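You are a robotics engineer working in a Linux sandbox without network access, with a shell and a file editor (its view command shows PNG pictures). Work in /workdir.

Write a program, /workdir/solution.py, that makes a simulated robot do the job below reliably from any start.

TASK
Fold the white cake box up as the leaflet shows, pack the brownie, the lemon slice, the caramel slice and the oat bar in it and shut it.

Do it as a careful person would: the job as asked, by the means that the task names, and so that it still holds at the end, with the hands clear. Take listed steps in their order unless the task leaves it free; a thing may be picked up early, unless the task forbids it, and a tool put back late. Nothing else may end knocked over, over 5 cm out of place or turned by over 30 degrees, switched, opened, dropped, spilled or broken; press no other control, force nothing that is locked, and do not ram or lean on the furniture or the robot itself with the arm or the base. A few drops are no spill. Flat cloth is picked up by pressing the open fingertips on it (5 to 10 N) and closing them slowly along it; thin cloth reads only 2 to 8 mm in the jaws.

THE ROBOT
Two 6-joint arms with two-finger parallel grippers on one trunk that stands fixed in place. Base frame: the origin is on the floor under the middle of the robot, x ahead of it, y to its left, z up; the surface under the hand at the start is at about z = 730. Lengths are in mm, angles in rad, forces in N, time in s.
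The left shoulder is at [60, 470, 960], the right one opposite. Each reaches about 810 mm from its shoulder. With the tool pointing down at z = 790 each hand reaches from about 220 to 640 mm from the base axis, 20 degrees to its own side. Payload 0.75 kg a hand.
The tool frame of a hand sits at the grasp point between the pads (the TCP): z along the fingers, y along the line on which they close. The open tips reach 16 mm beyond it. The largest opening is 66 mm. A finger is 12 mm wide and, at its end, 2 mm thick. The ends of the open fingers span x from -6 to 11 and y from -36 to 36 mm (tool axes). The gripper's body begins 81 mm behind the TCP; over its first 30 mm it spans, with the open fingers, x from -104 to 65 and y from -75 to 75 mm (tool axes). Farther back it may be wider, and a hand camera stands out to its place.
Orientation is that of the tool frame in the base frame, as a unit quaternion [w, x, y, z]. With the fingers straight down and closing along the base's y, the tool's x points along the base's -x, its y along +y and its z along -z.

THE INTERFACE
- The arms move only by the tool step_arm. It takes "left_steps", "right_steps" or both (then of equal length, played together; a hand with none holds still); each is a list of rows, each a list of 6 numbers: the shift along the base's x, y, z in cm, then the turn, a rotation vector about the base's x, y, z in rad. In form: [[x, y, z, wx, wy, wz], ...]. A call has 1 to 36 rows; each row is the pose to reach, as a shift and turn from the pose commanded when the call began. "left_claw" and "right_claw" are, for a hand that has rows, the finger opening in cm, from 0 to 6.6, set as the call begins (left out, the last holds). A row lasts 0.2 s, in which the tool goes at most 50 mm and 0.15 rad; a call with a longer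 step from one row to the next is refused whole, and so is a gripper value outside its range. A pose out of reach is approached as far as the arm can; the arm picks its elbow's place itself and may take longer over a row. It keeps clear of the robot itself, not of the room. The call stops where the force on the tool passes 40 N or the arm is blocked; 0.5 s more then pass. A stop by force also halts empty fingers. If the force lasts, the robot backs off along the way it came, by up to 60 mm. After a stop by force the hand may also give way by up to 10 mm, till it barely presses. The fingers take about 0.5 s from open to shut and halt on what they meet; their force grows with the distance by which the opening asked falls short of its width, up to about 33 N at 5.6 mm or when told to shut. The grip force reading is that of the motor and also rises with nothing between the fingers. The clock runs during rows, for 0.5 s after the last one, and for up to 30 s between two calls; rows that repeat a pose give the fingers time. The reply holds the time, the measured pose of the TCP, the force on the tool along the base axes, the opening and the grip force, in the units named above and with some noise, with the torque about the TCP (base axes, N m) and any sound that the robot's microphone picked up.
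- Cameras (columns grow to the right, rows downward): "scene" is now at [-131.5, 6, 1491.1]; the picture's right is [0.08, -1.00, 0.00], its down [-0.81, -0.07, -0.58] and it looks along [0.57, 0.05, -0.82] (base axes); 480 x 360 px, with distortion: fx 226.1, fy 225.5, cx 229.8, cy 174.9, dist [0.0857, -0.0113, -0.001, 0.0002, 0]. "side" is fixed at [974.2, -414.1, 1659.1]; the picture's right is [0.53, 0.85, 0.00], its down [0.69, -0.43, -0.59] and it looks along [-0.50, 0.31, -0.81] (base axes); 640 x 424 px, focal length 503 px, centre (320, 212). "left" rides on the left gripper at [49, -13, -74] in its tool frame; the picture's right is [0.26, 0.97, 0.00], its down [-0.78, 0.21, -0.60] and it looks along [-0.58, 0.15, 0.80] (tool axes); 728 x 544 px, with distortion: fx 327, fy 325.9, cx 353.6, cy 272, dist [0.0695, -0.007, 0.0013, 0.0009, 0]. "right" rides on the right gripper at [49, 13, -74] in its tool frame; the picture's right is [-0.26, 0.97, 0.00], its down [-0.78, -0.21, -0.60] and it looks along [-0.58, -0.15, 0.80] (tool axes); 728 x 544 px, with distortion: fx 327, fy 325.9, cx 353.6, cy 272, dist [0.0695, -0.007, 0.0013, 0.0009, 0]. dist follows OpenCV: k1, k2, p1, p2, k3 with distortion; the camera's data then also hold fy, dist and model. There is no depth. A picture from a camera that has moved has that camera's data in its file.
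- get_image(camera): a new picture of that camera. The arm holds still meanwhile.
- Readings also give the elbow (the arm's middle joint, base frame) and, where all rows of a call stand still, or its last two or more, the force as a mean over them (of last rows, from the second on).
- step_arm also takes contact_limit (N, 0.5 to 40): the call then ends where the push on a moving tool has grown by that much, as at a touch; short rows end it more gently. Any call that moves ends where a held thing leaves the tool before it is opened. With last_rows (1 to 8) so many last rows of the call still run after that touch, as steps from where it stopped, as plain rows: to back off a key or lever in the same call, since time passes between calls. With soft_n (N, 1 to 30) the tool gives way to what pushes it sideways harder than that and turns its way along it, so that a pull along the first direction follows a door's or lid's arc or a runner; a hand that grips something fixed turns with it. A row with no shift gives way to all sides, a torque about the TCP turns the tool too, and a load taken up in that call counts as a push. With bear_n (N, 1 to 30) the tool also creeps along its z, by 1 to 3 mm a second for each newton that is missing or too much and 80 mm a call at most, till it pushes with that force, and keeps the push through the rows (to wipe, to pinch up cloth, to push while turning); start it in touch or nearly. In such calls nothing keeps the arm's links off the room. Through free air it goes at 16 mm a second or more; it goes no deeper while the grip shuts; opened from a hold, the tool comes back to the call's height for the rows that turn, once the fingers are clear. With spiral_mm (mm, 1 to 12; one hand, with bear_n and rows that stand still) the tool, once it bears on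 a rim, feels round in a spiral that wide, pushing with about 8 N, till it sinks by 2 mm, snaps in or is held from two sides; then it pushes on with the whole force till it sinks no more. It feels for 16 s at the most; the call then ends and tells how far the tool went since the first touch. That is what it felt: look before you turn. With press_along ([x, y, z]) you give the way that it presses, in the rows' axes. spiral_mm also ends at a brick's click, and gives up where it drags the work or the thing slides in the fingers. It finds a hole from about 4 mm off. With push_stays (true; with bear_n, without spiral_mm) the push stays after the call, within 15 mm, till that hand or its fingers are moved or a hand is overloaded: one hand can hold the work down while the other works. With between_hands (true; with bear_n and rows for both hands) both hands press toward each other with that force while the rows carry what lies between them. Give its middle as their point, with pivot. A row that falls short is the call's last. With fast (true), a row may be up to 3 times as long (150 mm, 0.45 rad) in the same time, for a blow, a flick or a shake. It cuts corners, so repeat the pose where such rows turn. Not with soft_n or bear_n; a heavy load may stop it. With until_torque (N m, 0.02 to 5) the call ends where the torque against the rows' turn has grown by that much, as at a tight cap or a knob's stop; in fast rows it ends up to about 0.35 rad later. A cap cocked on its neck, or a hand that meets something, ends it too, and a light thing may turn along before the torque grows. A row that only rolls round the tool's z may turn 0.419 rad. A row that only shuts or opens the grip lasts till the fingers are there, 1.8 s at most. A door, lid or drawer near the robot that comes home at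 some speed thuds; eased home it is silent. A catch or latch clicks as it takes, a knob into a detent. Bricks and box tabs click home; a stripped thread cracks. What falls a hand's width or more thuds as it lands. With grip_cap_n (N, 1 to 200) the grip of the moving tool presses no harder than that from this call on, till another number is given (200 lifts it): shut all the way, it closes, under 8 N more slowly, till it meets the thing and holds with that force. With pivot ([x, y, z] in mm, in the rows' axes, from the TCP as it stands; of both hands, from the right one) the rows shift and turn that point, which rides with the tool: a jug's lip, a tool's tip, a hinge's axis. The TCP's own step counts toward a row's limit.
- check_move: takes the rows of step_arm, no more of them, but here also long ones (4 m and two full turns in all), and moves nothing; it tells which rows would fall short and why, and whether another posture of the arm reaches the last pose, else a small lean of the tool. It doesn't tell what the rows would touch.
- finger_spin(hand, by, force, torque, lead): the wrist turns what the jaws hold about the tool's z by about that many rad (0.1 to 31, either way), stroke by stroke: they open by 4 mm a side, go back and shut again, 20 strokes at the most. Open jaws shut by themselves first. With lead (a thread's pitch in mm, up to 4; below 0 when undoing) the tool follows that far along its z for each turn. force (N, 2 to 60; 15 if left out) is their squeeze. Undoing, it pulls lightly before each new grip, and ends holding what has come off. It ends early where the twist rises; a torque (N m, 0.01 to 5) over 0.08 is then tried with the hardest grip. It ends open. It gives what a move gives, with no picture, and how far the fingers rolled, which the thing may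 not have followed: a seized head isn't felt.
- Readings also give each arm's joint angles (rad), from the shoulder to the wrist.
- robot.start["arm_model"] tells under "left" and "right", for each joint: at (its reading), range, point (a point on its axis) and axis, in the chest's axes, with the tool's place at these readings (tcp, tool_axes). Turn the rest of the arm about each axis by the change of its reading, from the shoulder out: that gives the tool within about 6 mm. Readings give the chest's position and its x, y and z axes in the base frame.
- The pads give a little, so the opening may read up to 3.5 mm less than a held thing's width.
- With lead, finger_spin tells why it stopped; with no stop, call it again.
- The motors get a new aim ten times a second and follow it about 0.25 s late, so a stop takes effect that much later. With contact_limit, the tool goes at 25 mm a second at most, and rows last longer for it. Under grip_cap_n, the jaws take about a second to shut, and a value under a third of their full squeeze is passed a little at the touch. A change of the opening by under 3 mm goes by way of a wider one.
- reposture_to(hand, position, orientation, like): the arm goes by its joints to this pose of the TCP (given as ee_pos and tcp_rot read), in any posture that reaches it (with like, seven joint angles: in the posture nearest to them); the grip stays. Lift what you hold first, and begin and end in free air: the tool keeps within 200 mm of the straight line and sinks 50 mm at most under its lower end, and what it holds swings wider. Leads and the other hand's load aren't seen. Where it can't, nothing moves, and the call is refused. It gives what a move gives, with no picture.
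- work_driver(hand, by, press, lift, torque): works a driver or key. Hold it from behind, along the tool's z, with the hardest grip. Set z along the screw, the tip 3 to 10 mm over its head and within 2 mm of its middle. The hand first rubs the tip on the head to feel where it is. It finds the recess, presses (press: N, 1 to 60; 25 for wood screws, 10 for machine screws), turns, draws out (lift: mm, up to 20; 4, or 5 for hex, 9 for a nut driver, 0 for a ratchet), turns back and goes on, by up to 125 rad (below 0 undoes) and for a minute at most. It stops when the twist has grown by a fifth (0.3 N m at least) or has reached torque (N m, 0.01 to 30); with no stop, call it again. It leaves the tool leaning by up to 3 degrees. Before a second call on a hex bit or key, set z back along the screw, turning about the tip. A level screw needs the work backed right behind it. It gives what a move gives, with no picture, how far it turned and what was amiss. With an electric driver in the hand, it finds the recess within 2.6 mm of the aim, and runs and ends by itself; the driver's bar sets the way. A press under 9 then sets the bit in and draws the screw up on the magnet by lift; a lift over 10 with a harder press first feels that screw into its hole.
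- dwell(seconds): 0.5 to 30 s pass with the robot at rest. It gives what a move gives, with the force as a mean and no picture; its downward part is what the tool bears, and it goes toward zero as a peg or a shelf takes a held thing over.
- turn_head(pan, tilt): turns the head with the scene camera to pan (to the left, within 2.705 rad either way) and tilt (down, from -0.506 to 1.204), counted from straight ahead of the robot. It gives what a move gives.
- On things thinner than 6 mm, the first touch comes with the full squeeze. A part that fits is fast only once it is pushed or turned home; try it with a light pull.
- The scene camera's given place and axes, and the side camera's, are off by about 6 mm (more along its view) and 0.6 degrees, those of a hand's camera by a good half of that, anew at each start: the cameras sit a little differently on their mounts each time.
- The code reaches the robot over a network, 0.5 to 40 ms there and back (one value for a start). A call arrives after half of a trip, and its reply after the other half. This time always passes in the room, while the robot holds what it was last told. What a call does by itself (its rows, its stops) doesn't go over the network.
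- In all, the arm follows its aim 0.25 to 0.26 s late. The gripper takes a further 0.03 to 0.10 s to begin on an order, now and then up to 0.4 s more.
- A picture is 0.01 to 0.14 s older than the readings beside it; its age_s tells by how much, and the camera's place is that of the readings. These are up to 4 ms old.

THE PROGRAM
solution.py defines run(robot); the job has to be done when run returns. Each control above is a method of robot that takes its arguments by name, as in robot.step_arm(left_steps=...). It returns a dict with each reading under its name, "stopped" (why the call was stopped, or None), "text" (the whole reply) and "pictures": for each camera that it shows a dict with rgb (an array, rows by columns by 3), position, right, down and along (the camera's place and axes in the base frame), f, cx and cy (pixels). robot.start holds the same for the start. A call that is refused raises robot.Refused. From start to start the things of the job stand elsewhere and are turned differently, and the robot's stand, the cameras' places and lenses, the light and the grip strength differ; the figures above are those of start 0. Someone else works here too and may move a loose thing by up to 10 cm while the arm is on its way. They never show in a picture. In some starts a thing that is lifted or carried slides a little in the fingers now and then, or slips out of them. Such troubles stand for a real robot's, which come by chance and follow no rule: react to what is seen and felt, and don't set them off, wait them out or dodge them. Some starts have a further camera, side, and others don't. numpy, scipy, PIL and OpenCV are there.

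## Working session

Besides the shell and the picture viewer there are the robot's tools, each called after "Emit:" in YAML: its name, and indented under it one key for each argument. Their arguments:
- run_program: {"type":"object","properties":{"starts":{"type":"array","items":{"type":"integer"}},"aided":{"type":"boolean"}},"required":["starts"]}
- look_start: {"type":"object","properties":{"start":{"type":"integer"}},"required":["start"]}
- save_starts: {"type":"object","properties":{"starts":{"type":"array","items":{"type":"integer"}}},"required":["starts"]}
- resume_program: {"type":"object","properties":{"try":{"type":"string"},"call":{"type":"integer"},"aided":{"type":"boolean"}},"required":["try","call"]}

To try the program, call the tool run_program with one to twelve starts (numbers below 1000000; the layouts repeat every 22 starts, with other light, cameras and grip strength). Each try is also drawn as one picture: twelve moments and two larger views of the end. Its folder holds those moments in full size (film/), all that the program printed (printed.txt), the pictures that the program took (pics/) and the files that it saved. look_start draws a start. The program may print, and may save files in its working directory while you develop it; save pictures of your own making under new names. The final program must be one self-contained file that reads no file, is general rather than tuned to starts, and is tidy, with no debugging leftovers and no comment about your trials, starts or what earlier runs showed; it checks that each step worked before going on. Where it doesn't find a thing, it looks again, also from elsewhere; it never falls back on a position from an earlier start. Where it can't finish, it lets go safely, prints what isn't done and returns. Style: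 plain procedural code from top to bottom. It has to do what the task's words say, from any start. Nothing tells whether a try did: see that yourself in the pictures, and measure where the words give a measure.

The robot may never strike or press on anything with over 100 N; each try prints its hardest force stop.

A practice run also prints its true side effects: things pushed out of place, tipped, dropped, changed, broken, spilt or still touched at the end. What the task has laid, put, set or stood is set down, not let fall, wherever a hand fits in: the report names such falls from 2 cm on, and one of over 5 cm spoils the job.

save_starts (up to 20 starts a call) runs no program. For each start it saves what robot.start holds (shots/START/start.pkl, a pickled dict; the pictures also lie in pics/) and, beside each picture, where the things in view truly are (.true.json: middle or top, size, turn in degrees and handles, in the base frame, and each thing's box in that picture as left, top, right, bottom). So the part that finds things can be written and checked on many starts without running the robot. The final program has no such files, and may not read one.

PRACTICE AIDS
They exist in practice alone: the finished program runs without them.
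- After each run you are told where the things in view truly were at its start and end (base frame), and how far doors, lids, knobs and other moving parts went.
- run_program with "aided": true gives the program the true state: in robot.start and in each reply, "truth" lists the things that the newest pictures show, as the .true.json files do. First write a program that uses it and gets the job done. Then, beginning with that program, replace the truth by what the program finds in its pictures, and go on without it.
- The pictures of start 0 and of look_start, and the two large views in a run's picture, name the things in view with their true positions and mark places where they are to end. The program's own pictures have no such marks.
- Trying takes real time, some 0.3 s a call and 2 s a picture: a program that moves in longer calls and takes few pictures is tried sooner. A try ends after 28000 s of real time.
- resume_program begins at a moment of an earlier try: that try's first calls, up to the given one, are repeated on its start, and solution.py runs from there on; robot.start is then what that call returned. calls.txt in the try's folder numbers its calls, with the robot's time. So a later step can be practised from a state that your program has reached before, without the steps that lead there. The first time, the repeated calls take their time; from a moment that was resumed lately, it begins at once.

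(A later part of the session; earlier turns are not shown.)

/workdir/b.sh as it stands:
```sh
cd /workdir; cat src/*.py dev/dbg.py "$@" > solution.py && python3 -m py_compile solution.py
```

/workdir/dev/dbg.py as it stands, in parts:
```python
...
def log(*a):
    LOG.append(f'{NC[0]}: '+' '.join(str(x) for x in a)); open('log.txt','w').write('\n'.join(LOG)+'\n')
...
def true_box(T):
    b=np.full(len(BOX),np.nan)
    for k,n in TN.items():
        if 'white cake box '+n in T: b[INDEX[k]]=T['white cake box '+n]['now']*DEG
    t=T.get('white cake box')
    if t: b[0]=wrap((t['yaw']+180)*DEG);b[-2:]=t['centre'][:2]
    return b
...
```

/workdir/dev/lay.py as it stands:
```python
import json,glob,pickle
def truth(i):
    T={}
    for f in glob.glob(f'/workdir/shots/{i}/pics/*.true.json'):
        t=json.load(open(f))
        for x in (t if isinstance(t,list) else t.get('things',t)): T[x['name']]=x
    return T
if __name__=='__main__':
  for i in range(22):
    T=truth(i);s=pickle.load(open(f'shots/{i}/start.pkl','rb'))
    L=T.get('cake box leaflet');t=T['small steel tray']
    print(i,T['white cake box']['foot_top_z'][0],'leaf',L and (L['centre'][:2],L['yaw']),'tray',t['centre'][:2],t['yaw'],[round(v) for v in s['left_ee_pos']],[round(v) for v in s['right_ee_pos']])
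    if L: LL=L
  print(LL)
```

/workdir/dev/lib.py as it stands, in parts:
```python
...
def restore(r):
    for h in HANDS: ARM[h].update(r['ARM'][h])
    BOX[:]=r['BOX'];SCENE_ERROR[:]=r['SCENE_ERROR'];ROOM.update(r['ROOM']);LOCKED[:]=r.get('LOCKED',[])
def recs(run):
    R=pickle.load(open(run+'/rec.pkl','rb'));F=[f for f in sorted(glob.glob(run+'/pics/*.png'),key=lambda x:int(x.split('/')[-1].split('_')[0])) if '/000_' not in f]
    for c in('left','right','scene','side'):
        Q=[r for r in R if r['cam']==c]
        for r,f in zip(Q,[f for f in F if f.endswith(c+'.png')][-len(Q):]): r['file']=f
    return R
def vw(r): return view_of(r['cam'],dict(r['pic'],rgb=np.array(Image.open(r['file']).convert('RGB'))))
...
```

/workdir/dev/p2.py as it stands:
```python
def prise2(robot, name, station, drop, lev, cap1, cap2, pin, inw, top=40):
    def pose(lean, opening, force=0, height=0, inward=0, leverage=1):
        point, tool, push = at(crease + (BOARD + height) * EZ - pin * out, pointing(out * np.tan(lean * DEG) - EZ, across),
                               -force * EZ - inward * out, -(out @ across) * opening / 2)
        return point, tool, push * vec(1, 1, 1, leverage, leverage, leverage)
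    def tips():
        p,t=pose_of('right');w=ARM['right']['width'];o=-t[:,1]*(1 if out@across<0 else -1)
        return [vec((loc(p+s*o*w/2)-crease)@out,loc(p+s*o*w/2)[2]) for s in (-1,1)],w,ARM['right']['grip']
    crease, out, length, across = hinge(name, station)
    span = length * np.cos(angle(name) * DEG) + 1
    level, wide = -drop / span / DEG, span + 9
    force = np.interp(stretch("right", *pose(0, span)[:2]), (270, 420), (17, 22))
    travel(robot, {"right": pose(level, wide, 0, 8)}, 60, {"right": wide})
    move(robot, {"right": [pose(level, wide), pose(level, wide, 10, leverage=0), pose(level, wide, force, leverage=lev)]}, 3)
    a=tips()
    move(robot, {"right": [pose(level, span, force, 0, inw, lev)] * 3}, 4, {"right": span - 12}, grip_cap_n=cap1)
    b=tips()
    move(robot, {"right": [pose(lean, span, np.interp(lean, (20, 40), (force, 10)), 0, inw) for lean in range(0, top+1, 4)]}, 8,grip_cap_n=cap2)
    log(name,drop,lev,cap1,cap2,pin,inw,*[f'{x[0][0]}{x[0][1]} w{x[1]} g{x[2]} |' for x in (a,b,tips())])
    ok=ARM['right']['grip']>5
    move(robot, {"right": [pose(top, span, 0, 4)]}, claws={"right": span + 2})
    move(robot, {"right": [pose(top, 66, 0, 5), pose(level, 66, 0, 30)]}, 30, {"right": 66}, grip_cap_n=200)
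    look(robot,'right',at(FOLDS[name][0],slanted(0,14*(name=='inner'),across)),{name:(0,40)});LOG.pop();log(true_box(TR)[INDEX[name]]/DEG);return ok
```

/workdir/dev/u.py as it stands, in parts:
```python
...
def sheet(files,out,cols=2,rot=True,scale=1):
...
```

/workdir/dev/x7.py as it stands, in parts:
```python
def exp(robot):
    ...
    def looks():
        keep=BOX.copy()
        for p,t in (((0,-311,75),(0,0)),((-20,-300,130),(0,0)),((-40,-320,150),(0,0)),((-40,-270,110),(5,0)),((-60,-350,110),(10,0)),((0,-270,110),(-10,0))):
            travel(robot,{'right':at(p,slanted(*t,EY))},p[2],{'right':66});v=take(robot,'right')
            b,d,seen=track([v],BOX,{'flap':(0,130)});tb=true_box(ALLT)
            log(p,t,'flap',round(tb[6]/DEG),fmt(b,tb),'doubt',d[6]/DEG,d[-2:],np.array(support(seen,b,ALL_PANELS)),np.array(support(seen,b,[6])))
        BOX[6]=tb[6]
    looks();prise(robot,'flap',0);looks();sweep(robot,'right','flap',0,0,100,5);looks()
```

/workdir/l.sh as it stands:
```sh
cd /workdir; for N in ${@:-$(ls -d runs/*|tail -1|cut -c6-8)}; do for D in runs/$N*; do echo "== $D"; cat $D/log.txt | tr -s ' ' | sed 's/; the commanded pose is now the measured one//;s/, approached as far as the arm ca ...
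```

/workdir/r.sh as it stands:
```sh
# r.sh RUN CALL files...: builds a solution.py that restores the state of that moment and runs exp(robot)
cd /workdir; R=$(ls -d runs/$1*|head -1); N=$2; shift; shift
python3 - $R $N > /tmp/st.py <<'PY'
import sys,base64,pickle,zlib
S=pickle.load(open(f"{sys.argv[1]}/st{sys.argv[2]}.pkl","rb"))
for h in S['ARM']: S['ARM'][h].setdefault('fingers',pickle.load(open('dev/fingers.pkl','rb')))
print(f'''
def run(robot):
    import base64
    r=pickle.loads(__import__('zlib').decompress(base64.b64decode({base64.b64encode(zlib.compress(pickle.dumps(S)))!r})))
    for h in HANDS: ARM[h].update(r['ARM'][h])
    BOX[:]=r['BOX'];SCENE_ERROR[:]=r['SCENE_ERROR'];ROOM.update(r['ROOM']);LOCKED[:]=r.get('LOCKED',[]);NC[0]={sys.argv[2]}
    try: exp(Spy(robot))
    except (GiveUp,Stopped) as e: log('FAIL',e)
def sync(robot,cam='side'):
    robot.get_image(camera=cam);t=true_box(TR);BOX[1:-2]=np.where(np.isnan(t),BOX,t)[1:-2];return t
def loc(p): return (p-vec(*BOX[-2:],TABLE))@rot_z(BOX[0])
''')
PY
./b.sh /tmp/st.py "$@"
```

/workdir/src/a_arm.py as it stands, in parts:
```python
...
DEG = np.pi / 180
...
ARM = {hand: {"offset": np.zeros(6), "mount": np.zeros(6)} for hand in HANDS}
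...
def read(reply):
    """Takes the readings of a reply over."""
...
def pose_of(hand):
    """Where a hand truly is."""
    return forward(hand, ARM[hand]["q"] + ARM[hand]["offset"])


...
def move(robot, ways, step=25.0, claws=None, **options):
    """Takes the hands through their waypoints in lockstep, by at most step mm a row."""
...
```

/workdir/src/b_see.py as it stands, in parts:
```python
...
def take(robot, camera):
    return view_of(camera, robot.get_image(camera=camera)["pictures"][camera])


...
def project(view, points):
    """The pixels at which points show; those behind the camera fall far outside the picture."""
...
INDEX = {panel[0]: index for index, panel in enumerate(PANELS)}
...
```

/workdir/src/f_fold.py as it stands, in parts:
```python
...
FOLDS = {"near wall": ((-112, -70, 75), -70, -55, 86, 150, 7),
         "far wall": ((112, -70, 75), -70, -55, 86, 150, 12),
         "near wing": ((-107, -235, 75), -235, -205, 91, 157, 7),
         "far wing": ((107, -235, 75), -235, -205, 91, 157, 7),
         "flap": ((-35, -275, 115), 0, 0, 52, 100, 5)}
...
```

Emit:
resume_program:
  try: "104_start238"
  call: 202
  aided: true

```text
start 238: the program ran to its end; ended at 632 s after 32 calls; force stops 0; side effects: none; picture: runs/112_start238/film.png
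truly, at the start (base frame, mm): white cake box middle [422.0, -206.0, 731.0], turned -174.0 degrees; brownie middle [382.0, 136.0, 746.0], turned -92.0 degrees; white cake box inside top [422.0, -207.0, 733.0], turned -174.0 degrees; lemon slice middle [454.0, 137.0, 744.0], turned -97.0 degrees; caramel slice middle [526.0, 133.0, 745.0], turned -99.0 degrees; oat bar middle [597.0, 120.0, 745.0], turned -93.0 degrees; small steel tray middle [490.0, 131.0, 735.0], turned -95.0 degrees; chimney biscuit middle [568.0, 378.0, 766.0], turned -90.0 degrees; white cake box right front ear middle [283.0, -108.0, 731.0], turned to -0.0 degrees (shut 90.0, open 0.0); forked tree biscuit middle [616.0, 378.0, 776.0], turned -90.0 degrees; white cake box inner wall middle [403.0, -37.0, 731.0], turned to -0.0 degrees (shut 90.0, open 0.0); white cake box wall top middle [406.0, -65.0, 731.0], turned to -0.0 degrees (shut 90.0, open 0.0); white cake box front wall middle [410.0, -94.0, 731.0], turned to -0.0 degrees (shut 90.0, open 0.0); white cake box right side middle [295.0, -220.0, 731.0], turned to 0.0 degrees (shut 90.0, open 0.0); fence biscuit middle [568.0, 463.0, 760.0], turned -90.0 degrees; forked tree biscuit middle [664.0, 378.0, 776.0], turned -90.0 degrees
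truly, at the end (base frame, mm): white cake box middle [353.0, -172.0, 732.0], turned -174.0 degrees; brownie middle [382.0, 136.0, 746.0], turned -92.0 degrees; white cake box inside top [353.0, -174.0, 733.0], turned -174.0 degrees; lemon slice middle [454.0, 137.0, 744.0], turned -97.0 degrees; caramel slice middle [526.0, 133.0, 745.0], turned -99.0 degrees; oat bar middle [597.0, 120.0, 745.0], turned -93.0 degrees; white cake box right front ear middle [272.0, -96.0, 758.0], turned to 89.5 degrees (shut 90.0, open 0.0); white cake box front wall middle [342.0, -60.0, 732.0], turned to -0.0 degrees (shut 90.0, open 0.0); white cake box wall top middle [339.0, -32.0, 732.0], turned to -0.2 degrees (shut 90.0, open 0.0); white cake box inner wall middle [336.0, -3.0, 732.0], turned to 1.4 degrees (shut 90.0, open 0.0); white cake box left front ear middle [418.0, -80.0, 759.0], turned to 87.2 degrees (shut 90.0, open 0.0); white cake box right side middle [251.0, -182.0, 757.0], turned to 88.0 degrees (shut 90.0, open 0.0); white cake box left side middle [456.0, -162.0, 757.0], turned to 86.5 degrees (shut 90.0, open 0.0); white cake box right back ear middle [288.0, -266.0, 758.0], turned to 83.5 degrees (shut 90.0, open 0.0); small steel tray middle [490.0, 131.0, 735.0], turned -95.0 degrees; white cake box left back ear middle [436.0, -249.0, 759.0], turned to 87.1 degrees (shut 90.0, open 0.0)
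truly, parts that move: white cake box right front ear turns from 90 (shut) to 0 (open) degrees: -0 at the start, -12.5 to 152.1 on the way, 89.5 at the end; white cake box inner wall turns from 90 (shut) to 0 (open) degrees: -0 at the start, -0.1 to 1.4 on the way, 1.4 at the end; white cake box wall top turns from 90 (shut) to 0 (open) degrees: -0 at the start, -1 to 0.3 on the way, -0.2 at the end; white cake box front wall turns from 90 (shut) to 0 (open) degrees: -0 at the start, -0.1 to 0.2 on the way, -0 at the end; white cake box right side turns from 90 (shut) to 0 (open) degrees: 0 at the start, 0 to 90.4 on the way, 88 at the end; white cake box left back ear turns from 90 (shut) to 0 (open) degrees: 0.1 at the start, -22.3 to 152.2 on the way, 87.1 at the end; white cake box left side turns from 90 (shut) to 0 (open) degrees: 0 at the start, 0 to 145.9 on the way, 86.5 at the end; white cake box left front ear turns from 90 (shut) to 0 (open) degrees: 0.7 at the start, -22 to 148.7 on the way, 87.2 at the end
```

```bash
cd /workdir && ./l.sh
```

```text
== runs/112_start238
206: inner 2.6 0.4 8 8 2 3 [-2.8 2. ][56.4 -1.1] w59.2 g1.3 | [-3.6 2.2][46.7 -0.4] w50.4 g9.3 | [-3.1 3.8][26.1 27.5] w37.6 g0.1 |
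210: 0.1
214: inner 2.6 0.4 5 5 2 3 [-2.1 1.8][56.2 -1.4] w58.4 g0.3 | [-3.1 2. ][47.8 -0.6] w51.0 g6.5 | [-3.1 3.5][25.8 26.8] w37.2 g0.1 |
218: -0.0
222: inner 2.6 0.4 8 8 2 0 [-1.9 2.1][56.8 -1. ] w58.8 g0.1 | [-1.6 2.1][48.3 -0.1] w50.0 g9.2 | [-1.5 3.6][27.2 27.3] w37.2 g0.1 |
226: 0.4
230: inner 3.6 0 8 8 2 0 [-1. 3.3][56.7 -0.9] w57.8 g0.1 | [3.1 2. ][48.7 -0.8] w45.7 g8.7 | [0.8 3.4][29.1 26.7] w36.7 g0.1 |
234: 1.4
```

```bash
cd /workdir && python3 - <<'E'
s=open('dev/p2.py').read()
a=s.index('    move(robot, {"right": [pose(lean, span');b=s.index('    log(name')
s=s[:a]+'''    take(robot,'right')
    for lean in range(0,25,3):
        move(robot, {"right": [pose(lean, span, force, 0, inw)]}, 8,grip_cap_n=cap2);take(robot,'right');t=true_box(TR);log(lean,round(t[INDEX[name]]/DEG,1),*tips(),pose_of('right')[1][:2,2]/DEG,TR['white cake box']['tilt'])
'''+s[b:]
open('dev/p3.py','w').write(s)
E
cat > dev/x9.py <<'E'
def exp(robot):
    prise2(robot,'far wall',-70,2.6,.4,14,14,2,3,24)
E
./r.sh 104_start238 82 dev/p3.py dev/x9.py
```

```text
(no output)
```

Emit:
resume_program:
  try: "104_start238"
  call: 82
  aided: true

```text
start 238: the program ran to its end; ended at 240 s after 26 calls; force stops 0; side effects: bake box front is still touched; picture: runs/113_start238/film.png
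truly, at the start (base frame, mm): white cake box middle [422.0, -206.0, 731.0], turned -174.0 degrees; brownie middle [382.0, 136.0, 746.0], turned -92.0 degrees; white cake box inside top [422.0, -207.0, 733.0], turned -174.0 degrees; lemon slice middle [454.0, 137.0, 744.0], turned -97.0 degrees; caramel slice middle [526.0, 133.0, 745.0], turned -99.0 degrees; oat bar middle [597.0, 120.0, 745.0], turned -93.0 degrees; small steel tray middle [490.0, 131.0, 735.0], turned -95.0 degrees; chimney biscuit middle [568.0, 378.0, 766.0], turned -90.0 degrees; white cake box right front ear middle [283.0, -108.0, 731.0], turned to -0.0 degrees (shut 90.0, open 0.0); forked tree biscuit middle [616.0, 378.0, 776.0], turned -90.0 degrees; white cake box inner wall middle [403.0, -37.0, 731.0], turned to -0.0 degrees (shut 90.0, open 0.0); white cake box wall top middle [406.0, -65.0, 731.0], turned to -0.0 degrees (shut 90.0, open 0.0); white cake box front wall middle [410.0, -94.0, 731.0], turned to -0.0 degrees (shut 90.0, open 0.0); white cake box right side middle [295.0, -220.0, 731.0], turned to 0.0 degrees (shut 90.0, open 0.0); fence biscuit middle [568.0, 463.0, 760.0], turned -90.0 degrees; forked tree biscuit middle [664.0, 378.0, 776.0], turned -90.0 degrees
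truly, at the end (base frame, mm): white cake box middle [406.0, -160.0, 731.0], turned -178.0 degrees; brownie middle [382.0, 136.0, 746.0], turned -92.0 degrees; white cake box inside top [406.0, -162.0, 733.0], turned -178.0 degrees; lemon slice middle [454.0, 137.0, 744.0], turned -97.0 degrees; caramel slice middle [526.0, 133.0, 745.0], turned -99.0 degrees; oat bar middle [597.0, 120.0, 745.0], turned -93.0 degrees; white cake box front wall middle [402.0, -48.0, 731.0], turned to -0.0 degrees (shut 90.0, open 0.0); white cake box wall top middle [401.0, -19.0, 731.0], turned to 0.3 degrees (shut 90.0, open 0.0); white cake box inner wall middle [400.0, 9.0, 732.0], turned to -0.0 degrees (shut 90.0, open 0.0); white cake box left back ear middle [536.0, -268.0, 732.0], turned to 0.1 degrees (shut 90.0, open 0.0); white cake box right front ear middle [293.0, -52.0, 757.0], turned to -12.5 degrees (shut 90.0, open 0.0); white cake box left side middle [533.0, -156.0, 732.0], turned to 0.1 degrees (shut 90.0, open 0.0); white cake box left front ear middle [529.0, -44.0, 732.0], turned to 0.7 degrees (shut 90.0, open 0.0); white cake box right side middle [303.0, -163.0, 757.0], turned to 88.0 degrees (shut 90.0, open 0.0); white cake box back wall middle [409.0, -272.0, 732.0], turned to 0.0 degrees (shut 90.0, open 0.0); white cake box left lid wing middle [529.0, -379.0, 732.0], turned to 0.2 degrees (shut 90.0, open 0.0)
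truly, parts that move: white cake box right front ear turns from 90 (shut) to 0 (open) degrees: -0 at the start, -12.5 to -0 on the way, -12.5 at the end; white cake box inner wall turns from 90 (shut) to 0 (open) degrees: -0 at the start, -0 to -0 on the way, -0 at the end; white cake box wall top turns from 90 (shut) to 0 (open) degrees: -0 at the start, -0 to 0.3 on the way, 0.3 at the end; white cake box front wall turns from 90 (shut) to 0 (open) degrees: -0 at the start, -0 to -0 on the way, -0 at the end; white cake box right side turns from 90 (shut) to 0 (open) degrees: 0 at the start, 0 to 88 on the way, 88 at the end; white cake box left back ear turns from 90 (shut) to 0 (open) degrees: 0.1 at the start, 0.1 to 0.1 on the way, 0.1 at the end; white cake box left side turns from 90 (shut) to 0 (open) degrees: 0 at the start, 0 to 14.8 on the way, 0.1 at the end; white cake box left front ear turns from 90 (shut) to 0 (open) degrees: 0.7 at the start, 0.7 to 0.7 on the way, 0.7 at the end
```

```bash
cd /workdir && ./l.sh | sed 's/array//g'; cat > /tmp/a.py <<'E'
import sys;sys.path.insert(0,'dev')
from lib import *
R=recs(sorted(glob.glob('runs/*'))[-1]);ims=[]
for r in R[:8]:
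    restore(r);v=vw(r);p,t=pose_of('right');c=project(v,p).astype(int);im=np.uint8(np.clip(255*(np.array(Image.open(r['file']).convert('RGB'))/110.)**.6,0,255))
    ims.append(im[c[1]-90:c[1]+90,c[0]-120:c[0]+120][::-1,::-1])
sheet(ims[:1]+ims[3:8],'/tmp/s.png',3,scale=.7)
E
python3 /tmp/a.py
```

```text
== runs/113_start238
88: 0 3.0 [([-0.3, 3.1]), ([50. , 3.3])] 50.3 12.0 [0.3 0.1] 0
90: 3 5.9 [([-0.3, 3.6]), ([49.8, 6.3])] 50.2 11.9 [3.1 0.4] 0
92: 6 8.9 [([-0.3, 3.5]), ([49.3, 8.9])] 49.9 12.1 [6.2 0.4] 0
94: 9 11.6 [([-0.4, 3.5]), ([48.9, 11. ])] 49.9 11.9 [8.7 0.4] 0
96: 12 14.8 [([-0.6, 4. ]), ([48. , 14.4])] 49.7 13.3 [11.9 0.6] 0
98: 15 0.1 [([-0.3, 3.6]), ([38. , 13.2])] 39.5 0.1 [14. 0.4] 0
100: 18 0.1 [([-0.3, 3.7]), ([37.3, 15.1])] 39.3 0.0 [16.6 0.3] 0
102: 21 0.1 [([-0.7, 4. ]), ([36.4, 17.4])] 39.5 0.0 [19.5 0.5] 0
104: 24 0.1 [([-0.6, 3.9]), ([35.8, 19.4])] 39.5 0.1 [22.4 0.5] 0
104: far wall 2.6 0.4 14 14 2 3 [-0.4 3.3][60.2 0.5] w60.7 g0.1 | [-0.1 3.3][50.2 1.2] w50.3 g12.7 | [-0.6 3.9][35.8 19.4] w39.5 g0.1 |
108: 0.1
```

View /tmp/s.png

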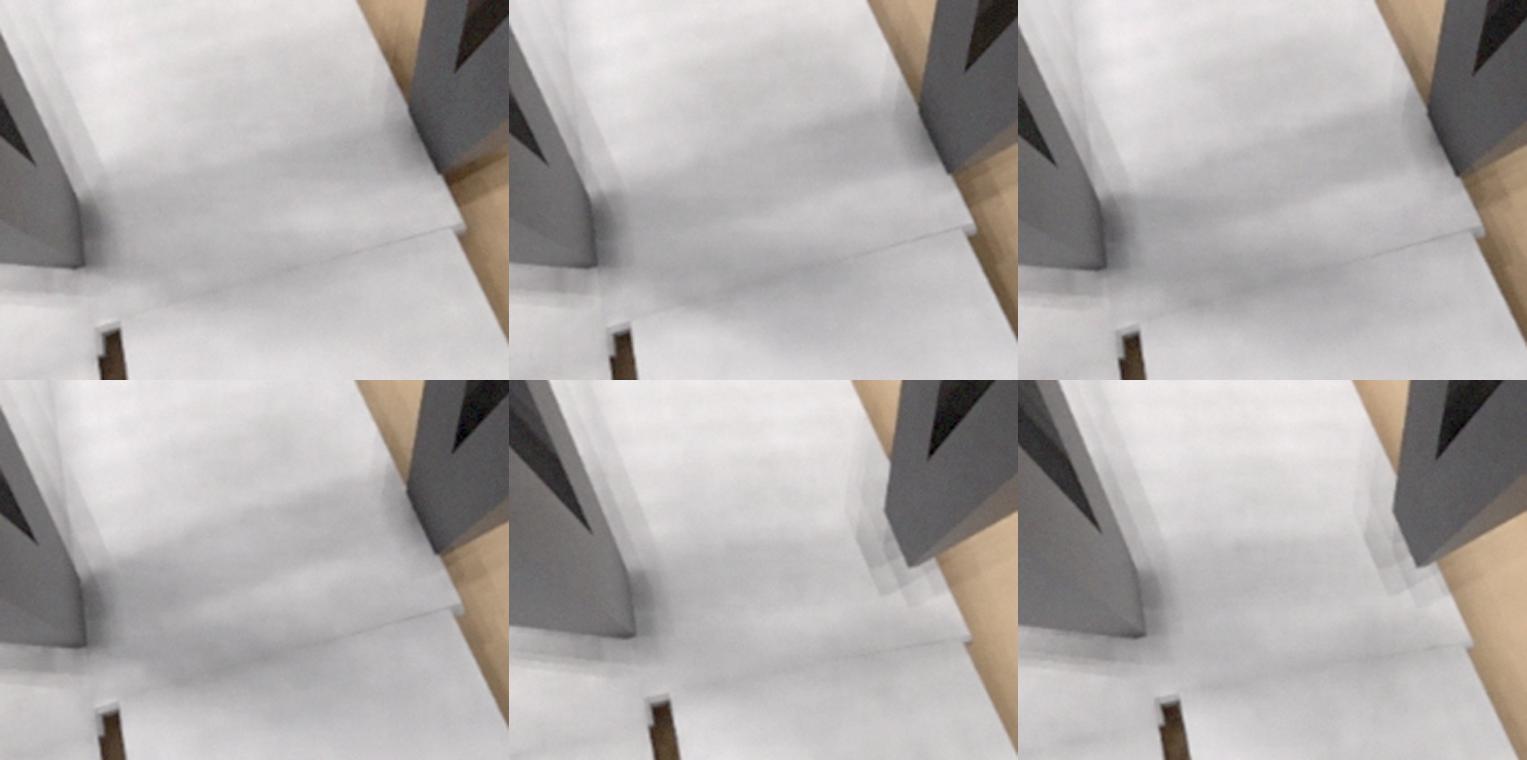

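```bash
cd /workdir && python3 - <<'E'
s=open('dev/p2.py').read()
a=s.index('    move(robot, {"right": [pose(lean, span');b=s.index('    log(name')
s=s[:a]+'''    for lean in range(0,top+1,5):
        move(robot, {"right": [pose(lean, span, force, 0, inw)]}, 8,grip_cap_n=cap2 if lean>5 else cap1);take(robot,'right');t=true_box(TR);log(lean,round(t[INDEX[name]]/DEG,1),*tips(),pose_of('right')[1][:2,2]/DEG,ARM['right']['force'])
        if ARM['right']['grip']<3: top=lean;break
'''+s[b:]
open('dev/p3.py','w').write(s)
E
cat > dev/x9.py <<'E'
def exp(robot):
    prise2(robot,'far wall',-70,2.6,.4,14,30,5,3,35)
E
./r.sh 104_start238 82 dev/p3.py dev/x9.py
```

```text
(no output)
```

Emit:
resume_program:
  try: "104_start238"
  call: 82
  aided: true

```text
start 238: the program ran to its end; ended at 234 s after 13 calls; force stops 0; side effects: bake box front is still touched; picture: runs/114_start238/film.png
truly, at the start (base frame, mm): white cake box middle [422.0, -206.0, 731.0], turned -174.0 degrees; brownie middle [382.0, 136.0, 746.0], turned -92.0 degrees; white cake box inside top [422.0, -207.0, 733.0], turned -174.0 degrees; lemon slice middle [454.0, 137.0, 744.0], turned -97.0 degrees; caramel slice middle [526.0, 133.0, 745.0], turned -99.0 degrees; oat bar middle [597.0, 120.0, 745.0], turned -93.0 degrees; small steel tray middle [490.0, 131.0, 735.0], turned -95.0 degrees; chimney biscuit middle [568.0, 378.0, 766.0], turned -90.0 degrees; white cake box right front ear middle [283.0, -108.0, 731.0], turned to -0.0 degrees (shut 90.0, open 0.0); forked tree biscuit middle [616.0, 378.0, 776.0], turned -90.0 degrees; white cake box inner wall middle [403.0, -37.0, 731.0], turned to -0.0 degrees (shut 90.0, open 0.0); white cake box wall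 top middle [406.0, -65.0, 731.0], turned to -0.0 degrees (shut 90.0, open 0.0); white cake box front wall middle [410.0, -94.0, 731.0], turned to -0.0 degrees (shut 90.0, open 0.0); white cake box right side middle [295.0, -220.0, 731.0], turned to 0.0 degrees (shut 90.0, open 0.0); fence biscuit middle [568.0, 463.0, 760.0], turned -90.0 degrees; forked tree biscuit middle [664.0, 378.0, 776.0], turned -90.0 degrees
truly, at the end (base frame, mm): white cake box middle [403.0, -160.0, 731.0], turned -179.0 degrees; brownie middle [382.0, 136.0, 746.0], turned -92.0 degrees; white cake box inside top [403.0, -162.0, 733.0], turned -179.0 degrees; lemon slice middle [454.0, 137.0, 744.0], turned -97.0 degrees; caramel slice middle [526.0, 133.0, 745.0], turned -99.0 degrees; oat bar middle [597.0, 120.0, 745.0], turned -93.0 degrees; white cake box front wall middle [402.0, -48.0, 731.0], turned to -0.0 degrees (shut 90.0, open 0.0); white cake box wall top middle [401.0, -19.0, 731.0], turned to 0.3 degrees (shut 90.0, open 0.0); white cake box inner wall middle [401.0, 9.0, 732.0], turned to -0.0 degrees (shut 90.0, open 0.0); white cake box left back ear middle [532.0, -270.0, 732.0], turned to 0.3 degrees (shut 90.0, open 0.0); white cake box right front ear middle [293.0, -50.0, 757.0], turned to -12.5 degrees (shut 90.0, open 0.0); white cake box left side middle [530.0, -158.0, 732.0], turned to 0.1 degrees (shut 90.0, open 0.0); white cake box left front ear middle [529.0, -46.0, 732.0], turned to 0.7 degrees (shut 90.0, open 0.0); white cake box right side middle [301.0, -162.0, 757.0], turned to 87.9 degrees (shut 90.0, open 0.0); white cake box back wall middle [405.0, -272.0, 732.0], turned to -0.0 degrees (shut 90.0, open 0.0); white cake box left lid wing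 middle [523.0, -381.0, 732.0], turned to 0.2 degrees (shut 90.0, open 0.0)
truly, parts that move: white cake box right front ear turns from 90 (shut) to 0 (open) degrees: -0 at the start, -12.5 to -0 on the way, -12.5 at the end; white cake box inner wall turns from 90 (shut) to 0 (open) degrees: -0 at the start, -0 to -0 on the way, -0 at the end; white cake box wall top turns from 90 (shut) to 0 (open) degrees: -0 at the start, -0 to 0.3 on the way, 0.3 at the end; white cake box front wall turns from 90 (shut) to 0 (open) degrees: -0 at the start, -0 to -0 on the way, -0 at the end; white cake box right side turns from 90 (shut) to 0 (open) degrees: 0 at the start, 0 to 88 on the way, 87.9 at the end; white cake box left back ear turns from 90 (shut) to 0 (open) degrees: 0.1 at the start, 0.1 to 0.3 on the way, 0.3 at the end; white cake box left side turns from 90 (shut) to 0 (open) degrees: 0 at the start, 0 to 8.4 on the way, 0.1 at the end; white cake box left front ear turns from 90 (shut) to 0 (open) degrees: 0.7 at the start, 0.7 to 0.7 on the way, 0.7 at the end
```

```bash
cd /workdir && ./l.sh | sed 's/array//g'; cat > dev/x9.py <<'E'
def exp(robot):
    FOLDS['inner']=((-40,120,90),)
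    prise2(robot,'inner',-15,2.6,.4,14,30,2,3,35)
E
./r.sh 104_start238 202 dev/p3.py dev/x9.py
```

```text
== runs/114_start238
87: 0 3.2 [([-3.2, 3.4]), ([49.9, 3.8])] 53.1 12.9 [0.4 0.1] [12.6 4.1 12.9]
89: 5 8.4 [([-3.3, 3.3]), ([49.4, 8.1])] 52.9 13.1 [5.2 0.3] [13.3 5.4 13.7]
91: 10 0.0 [([1. , 3.7]), ([39.6, 10.2])] 39.1 0.2 [9.6 0.5] [10.8 3. 15.1]
91: far wall 2.6 0.4 14 30 5 3 [-3.4 3.2][56.8 0.4] w60.3 g0.1 | [-3. 3.4][50. 1.3] w53.1 g11.4 | [1. 3.7][39.6 10.2] w39.1 g0.2 |
95: 0.1
```

Emit:
resume_program:
  try: "104_start238"
  call: 202
  aided: true

```text
start 238: the program ran to its end; ended at 585 s after 13 calls; force stops 0; side effects: none; picture: runs/115_start238/film.png
truly, at the start (base frame, mm): white cake box middle [422.0, -206.0, 731.0], turned -174.0 degrees; brownie middle [382.0, 136.0, 746.0], turned -92.0 degrees; white cake box inside top [422.0, -207.0, 733.0], turned -174.0 degrees; lemon slice middle [454.0, 137.0, 744.0], turned -97.0 degrees; caramel slice middle [526.0, 133.0, 745.0], turned -99.0 degrees; oat bar middle [597.0, 120.0, 745.0], turned -93.0 degrees; small steel tray middle [490.0, 131.0, 735.0], turned -95.0 degrees; chimney biscuit middle [568.0, 378.0, 766.0], turned -90.0 degrees; white cake box right front ear middle [283.0, -108.0, 731.0], turned to -0.0 degrees (shut 90.0, open 0.0); forked tree biscuit middle [616.0, 378.0, 776.0], turned -90.0 degrees; white cake box inner wall middle [403.0, -37.0, 731.0], turned to -0.0 degrees (shut 90.0, open 0.0); white cake box wall top middle [406.0, -65.0, 731.0], turned to -0.0 degrees (shut 90.0, open 0.0); white cake box front wall middle [410.0, -94.0, 731.0], turned to -0.0 degrees (shut 90.0, open 0.0); white cake box right side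 middle [295.0, -220.0, 731.0], turned to 0.0 degrees (shut 90.0, open 0.0); fence biscuit middle [568.0, 463.0, 760.0], turned -90.0 degrees; forked tree biscuit middle [664.0, 378.0, 776.0], turned -90.0 degrees
truly, at the end (base frame, mm): white cake box middle [352.0, -171.0, 732.0], turned -175.0 degrees; brownie middle [382.0, 136.0, 746.0], turned -92.0 degrees; white cake box inside top [352.0, -172.0, 733.0], turned -175.0 degrees; lemon slice middle [454.0, 137.0, 744.0], turned -97.0 degrees; caramel slice middle [526.0, 133.0, 745.0], turned -99.0 degrees; oat bar middle [597.0, 120.0, 745.0], turned -93.0 degrees; white cake box right front ear middle [272.0, -93.0, 758.0], turned to 89.4 degrees (shut 90.0, open 0.0); white cake box wall top middle [340.0, -30.0, 732.0], turned to -0.3 degrees (shut 90.0, open 0.0); white cake box front wall middle [343.0, -59.0, 732.0], turned to -0.1 degrees (shut 90.0, open 0.0); white cake box inner wall middle [338.0, -2.0, 732.0], turned to 0.4 degrees (shut 90.0, open 0.0); white cake box left front ear middle [418.0, -80.0, 759.0], turned to 87.3 degrees (shut 90.0, open 0.0); white cake box right side middle [249.0, -179.0, 757.0], turned to 88.0 degrees (shut 90.0, open 0.0); white cake box left side middle [454.0, -162.0, 757.0], turned to 86.5 degrees (shut 90.0, open 0.0); white cake box right back ear middle [285.0, -263.0, 758.0], turned to 83.4 degrees (shut 90.0, open 0.0); small steel tray middle [490.0, 131.0, 735.0], turned -95.0 degrees; white cake box left back ear middle [433.0, -249.0, 759.0], turned to 87.0 degrees (shut 90.0, open 0.0)
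truly, parts that move: white cake box right front ear turns from 90 (shut) to 0 (open) degrees: -0 at the start, -0 to 89.6 on the way, 89.4 at the end; white cake box inner wall turns from 90 (shut) to 0 (open) degrees: -0 at the start, -0 to 7.1 on the way, 0.4 at the end; white cake box wall top turns from 90 (shut) to 0 (open) degrees: -0 at the start, -0.6 to 1 on the way, -0.3 at the end; white cake box front wall turns from 90 (shut) to 0 (open) degrees: -0 at the start, -0.1 to 0.1 on the way, -0.1 at the end; white cake box right side turns from 90 (shut) to 0 (open) degrees: 0 at the start, 0 to 88.1 on the way, 88 at the end; white cake box left back ear turns from 90 (shut) to 0 (open) degrees: 87.2 at the start, 87 to 87.2 on the way, 87 at the end; white cake box left side turns from 90 (shut) to 0 (open) degrees: 86.7 at the start, 86.5 to 86.7 on the way, 86.5 at the end; white cake box back wall turns from 90 (shut) to 0 (open) degrees: 0 at the start, 0 to 0 on the way, 0 at the end
```

```bash
cd /workdir && ./l.sh | sed 's/array//g'
```

```text
== runs/115_start238
207: 0 3.2 [([-2.3, 2.3]), ([46.6, 2. ])] 48.9 12.5 [ 0.3 -0.3] [ 4.6 10.4 14.5]
209: 5 7.1 [([-2.8, 2.2]), ([46.3, 6.2])] 49.3 11.9 [0.3 4.6] [ 2.9 10.3 14.9]
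211: 10 0.7 [([1.2, 2.4]), ([37.9, 8.3])] 37.2 0.0 [-0.2 9.1] [ 3.5 9.8 15.1]
211: inner 2.6 0.4 14 30 2 3 [-1.6 1.9][57.4 -0.9] w59.1 g0.9 | [-2. 2.3][46.9 0.1] w49.0 g12.6 | [1.2 2.4][37.9 8.3] w37.2 g0.0 |
215: 0.4
```

```bash
cd /workdir && wc src/*.py && cat src/e_work.py
```

```text
  267  1519 10956 src/a_arm.py
  369  2468 18752 src/b_see.py
  150   954  7703 src/c_cal.py
   60   515  3766 src/d_cake.py
  178  1036  7725 src/e_work.py
  257  1888 13668 src/f_fold.py
  180  1296  9131 src/g_pack.py
   81   555  4249 src/h_run.py
 1542 10231 75950 total
# ---------------------------------------------------------------- working at the box

def angle(name):
    """A panel's angle as last seen, in degrees."""
    return BOX[INDEX[name]] / DEG


def expect(angles):
    """Sets the angles (degrees) that panels should have now; the next look starts from them."""
    BOX[[INDEX[name] for name in angles]] = vec(*angles.values()) * DEG


def pointing(along, across):
    """The tool frame whose fingers point along one direction and close along the other."""
    z = unit(along)
    y = unit(across - z * (across @ z))
    return np.column_stack([np.cross(y, z), y, z])


def slanted(toward_x, toward_y, across):
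    """Fingers that slant from straight down by these degrees toward x and y."""
    return pointing(vec(np.tan(toward_x * DEG), np.tan(toward_y * DEG), -1), across)


def at(point, tool, push=(0, 0, 0), finger=0.0):
    """The pose that brings the fingertips to a point of the box's frame and pushes there.

    With finger, it is the one fingertip that far along the tool's y that does so.
    """
    turn = rot_z(BOX[0])
    lever, push = turn @ tool @ EY * finger, turn @ push
    return vec(*BOX[-2:], TABLE) + turn @ point - lever, turn @ tool, np.r_[push, np.cross(lever, push) / 1000]


def headroom():
    """A height at which the fingertips pass over the box."""
    return max(placed(panel_frames(BOX), EDGE_OWNER, EDGE_POINT)[:, 2].max() - TABLE + 25, 60)


def aside():
    """Where the left hand waits while the right one works alone."""
    return at((0, 350, 140), slanted(0, -15, EY))


def hold(robot, hand, point, tool, force):
    """Holds the box down with a hand's shut fingers, unless they do so there already."""
    pose, aim = at(point, tool, -force * EZ), ARM[hand]["aim"]
    if len(aim) < 3 or aim[2][2] > -force / 2 or np.linalg.norm(aim[0] - pose[0]) > 12:
        travel(robot, {hand: at(point + 9 * EZ, tool)}, headroom() + 20, {hand: 0})
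        move(robot, {hand: [at(point, tool), pose]}, 4)


def rise(robot, height, hands=HANDS):
    move(robot, {hand: [ARM[hand]["aim"][:2], raised(ARM[hand]["aim"], height)] for hand in hands})


def let_go(robot):
    """Opens jaws that have something between them, draws both hands up out of the work and parks them."""
    claws = {hand: 66 for hand in HANDS if ARM[hand]["width"] > 1}
    for hand in HANDS * 2:
        point, tool = pose_of(hand)
        try:
            move(robot, {hand: [ARM[hand]["aim"][:2]] * 2}, claws=claws, grip_cap_n=200)
            if np.linalg.norm(point - parked(hand)[0]) > 40:
                move(robot, {hand: [(point + 14 * EZ, tool), (point + 14 * EZ - 50 * tool[:, 2], tool)]}, 15)
                travel(robot, {hand: parked(hand)}, headroom() + 40)
        except (Stopped, robot.Refused):
            continue
    reset_arms(robot)


def attempt(robot, action, *arguments):
    """Does an action; if the robot stops it on the way, the hands let go. Tells whether it went undisturbed."""
    try:
        action(robot, *arguments)
        if not any(ARM[hand]["unsure"] for hand in HANDS):
            return True
    except (Stopped, robot.Refused):
        pass
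    let_go(robot)
    return False


def believe(views, guess, moved):
    """Takes over the box's state from the views, if they show the box and the moved panels well."""
    box, doubt, seen = track(views, guess, moved)
    shown, due = support(seen, box, ALL_PANELS)
    if (shown < max(0.52 * due, 20) or max(doubt[-2:]) > 1.5
            or any(np.dot(support(seen, box, family([name])), (1, -0.4)) < -2 for name in moved)):
        return False
    BOX[:] = box
    return True


def look_round(robot, moved):
    """Finds the box anew: first with the scene camera, then from three sides with the hands."""
    height = 270 if "lid" in moved or "back" in moved else max(headroom() + 20, 130)
    for _ in range(2):
        travel(robot, {hand: parked(hand) for hand in HANDS}, height)
        views = [take(robot, "scene")]
        guess = find_box(views[0], BOX, BOX[0] + np.arange(-45, 46, 5) * DEG)
        if guess is not None:
            BOX[:] = guess
        for hand, point, tool in (("right", (0, -250), slanted(0, 10, -EX)), ("right", (0, -90), slanted(0, 5, -EX)),
                                  ("left", (-50, 160), slanted(5, -20, EX))):
            travel(robot, {hand: at((*point, height), tool)}, claws={hand: 66})
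            views.append(take(robot, hand))
            travel(robot, {hand: raised(parked(hand), height)})
        if believe(views, BOX, moved):
            return
    raise GiveUp("the box can't be made out")


def look(robot, hand, pose, moved):
    """Looks at the box from a pose, and from elsewhere if that doesn't show it well."""
    travel(robot, {hand: pose}, pose[0][2] - TABLE, {hand: 66})
    if not believe([take(robot, hand)], BOX, moved):
        look_round(robot, moved)


def lies_at(place, within):
    return np.linalg.norm(BOX[-2:] - place[:2]) < within and abs(BOX[0] - place[2]) < within / 200


def pressing(hand, spot, height, push=(0, 0, 0)):
    """A pose for shut fingers on or over a spot of the blank, leaning as far as the arm's reach asks.

    Near its shoulder the arm is stiff, and the push is eased.
    """
    point = at((*spot, height), DOWN)[0]
    away = (point - SHOULDER[hand])[:2]
    lean = np.arcsin(np.clip((np.linalg.norm(away) - 520) / 216, 0, 0.68)) / DEG
    share = np.interp(np.linalg.norm(away), (300, 450), (0.55, 1))
    return point, tool_frame(np.arctan2(*away[::-1]) / DEG, lean, 80 * SIGN[hand]), np.r_[push, 0, 0, 0] * share


def drag_blank(robot, place):
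    """Slides the flat blank with the fingertips of both hands, first away from the tray and the leaflet."""
    spots = {hand: (np.clip(330 - at((0, y, 0), DOWN)[0][0], -30, 50), y) for hand, y in zip(HANDS, (120, -170))}
    travel(robot, {hand: pressing(hand, spots[hand], 12) for hand in HANDS}, 90, {hand: 0 for hand in HANDS})
    move(robot, {hand: [pressing(hand, spots[hand], 2), pressing(hand, spots[hand], 2, -8 * EZ)] for hand in HANDS}, 5)
    start = BOX[[-2, -1, 0]]
    corner = np.r_[np.minimum(start, place)[:2], (start[2] + place[2]) / 2]
    ways = {hand: [ARM[hand]["aim"]] for hand in HANDS}
    for stage in (corner, place):
        BOX[[-2, -1, 0]] = stage
        for hand in HANDS:
            onward = pressing(hand, spots[hand], 2)[0] - ways[hand][-1][0]
            if np.linalg.norm(onward) > 3:
                ways[hand].append(pressing(hand, spots[hand], 2, 3.5 * unit(onward) - 8 * EZ))
    move(robot, {hand: ways[hand] + ways[hand][-1:] * (5 - len(ways[hand])) for hand in HANDS}, 8)
    move(robot, {hand: [pressing(hand, spots[hand], height) for height in (2, 70)] for hand in HANDS}, 12)


def carry_box(robot, place):
    """Slides the box by its far wall."""
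    def grip(height):
        return at((101.6, -35, height), slanted(0, 18, -EX))

    travel(robot, {"right": grip(70), "left": aside()}, headroom(), {"right": 44})
    move(robot, {"right": [grip(28)]}, 12)
    move(robot, {"right": [grip(28)] * 5}, claws={"right": 0}, grip_cap_n=20)
    BOX[[-2, -1, 0]] = place
    move(robot, {"right": [grip(28)] * 2}, 8)
    move(robot, {"right": [grip(28)] * 3 + [grip(70)]}, 15, {"right": 30}, grip_cap_n=200)


def bring_box(robot, place, within):
    """Brings the box to a place (x, y, turn), unless it is that near to it already."""
    for _ in range(5):
        if lies_at(place, within):
            return
        attempt(robot, carry_box if angle("far wall") > 70 else drag_blank, place)
        look(robot, "right", at((0, -90, headroom() + 20), slanted(0, 0, -EX)), {})
        within += 2
    raise GiveUp("the box can't be slid to where the hands can work on it")
```

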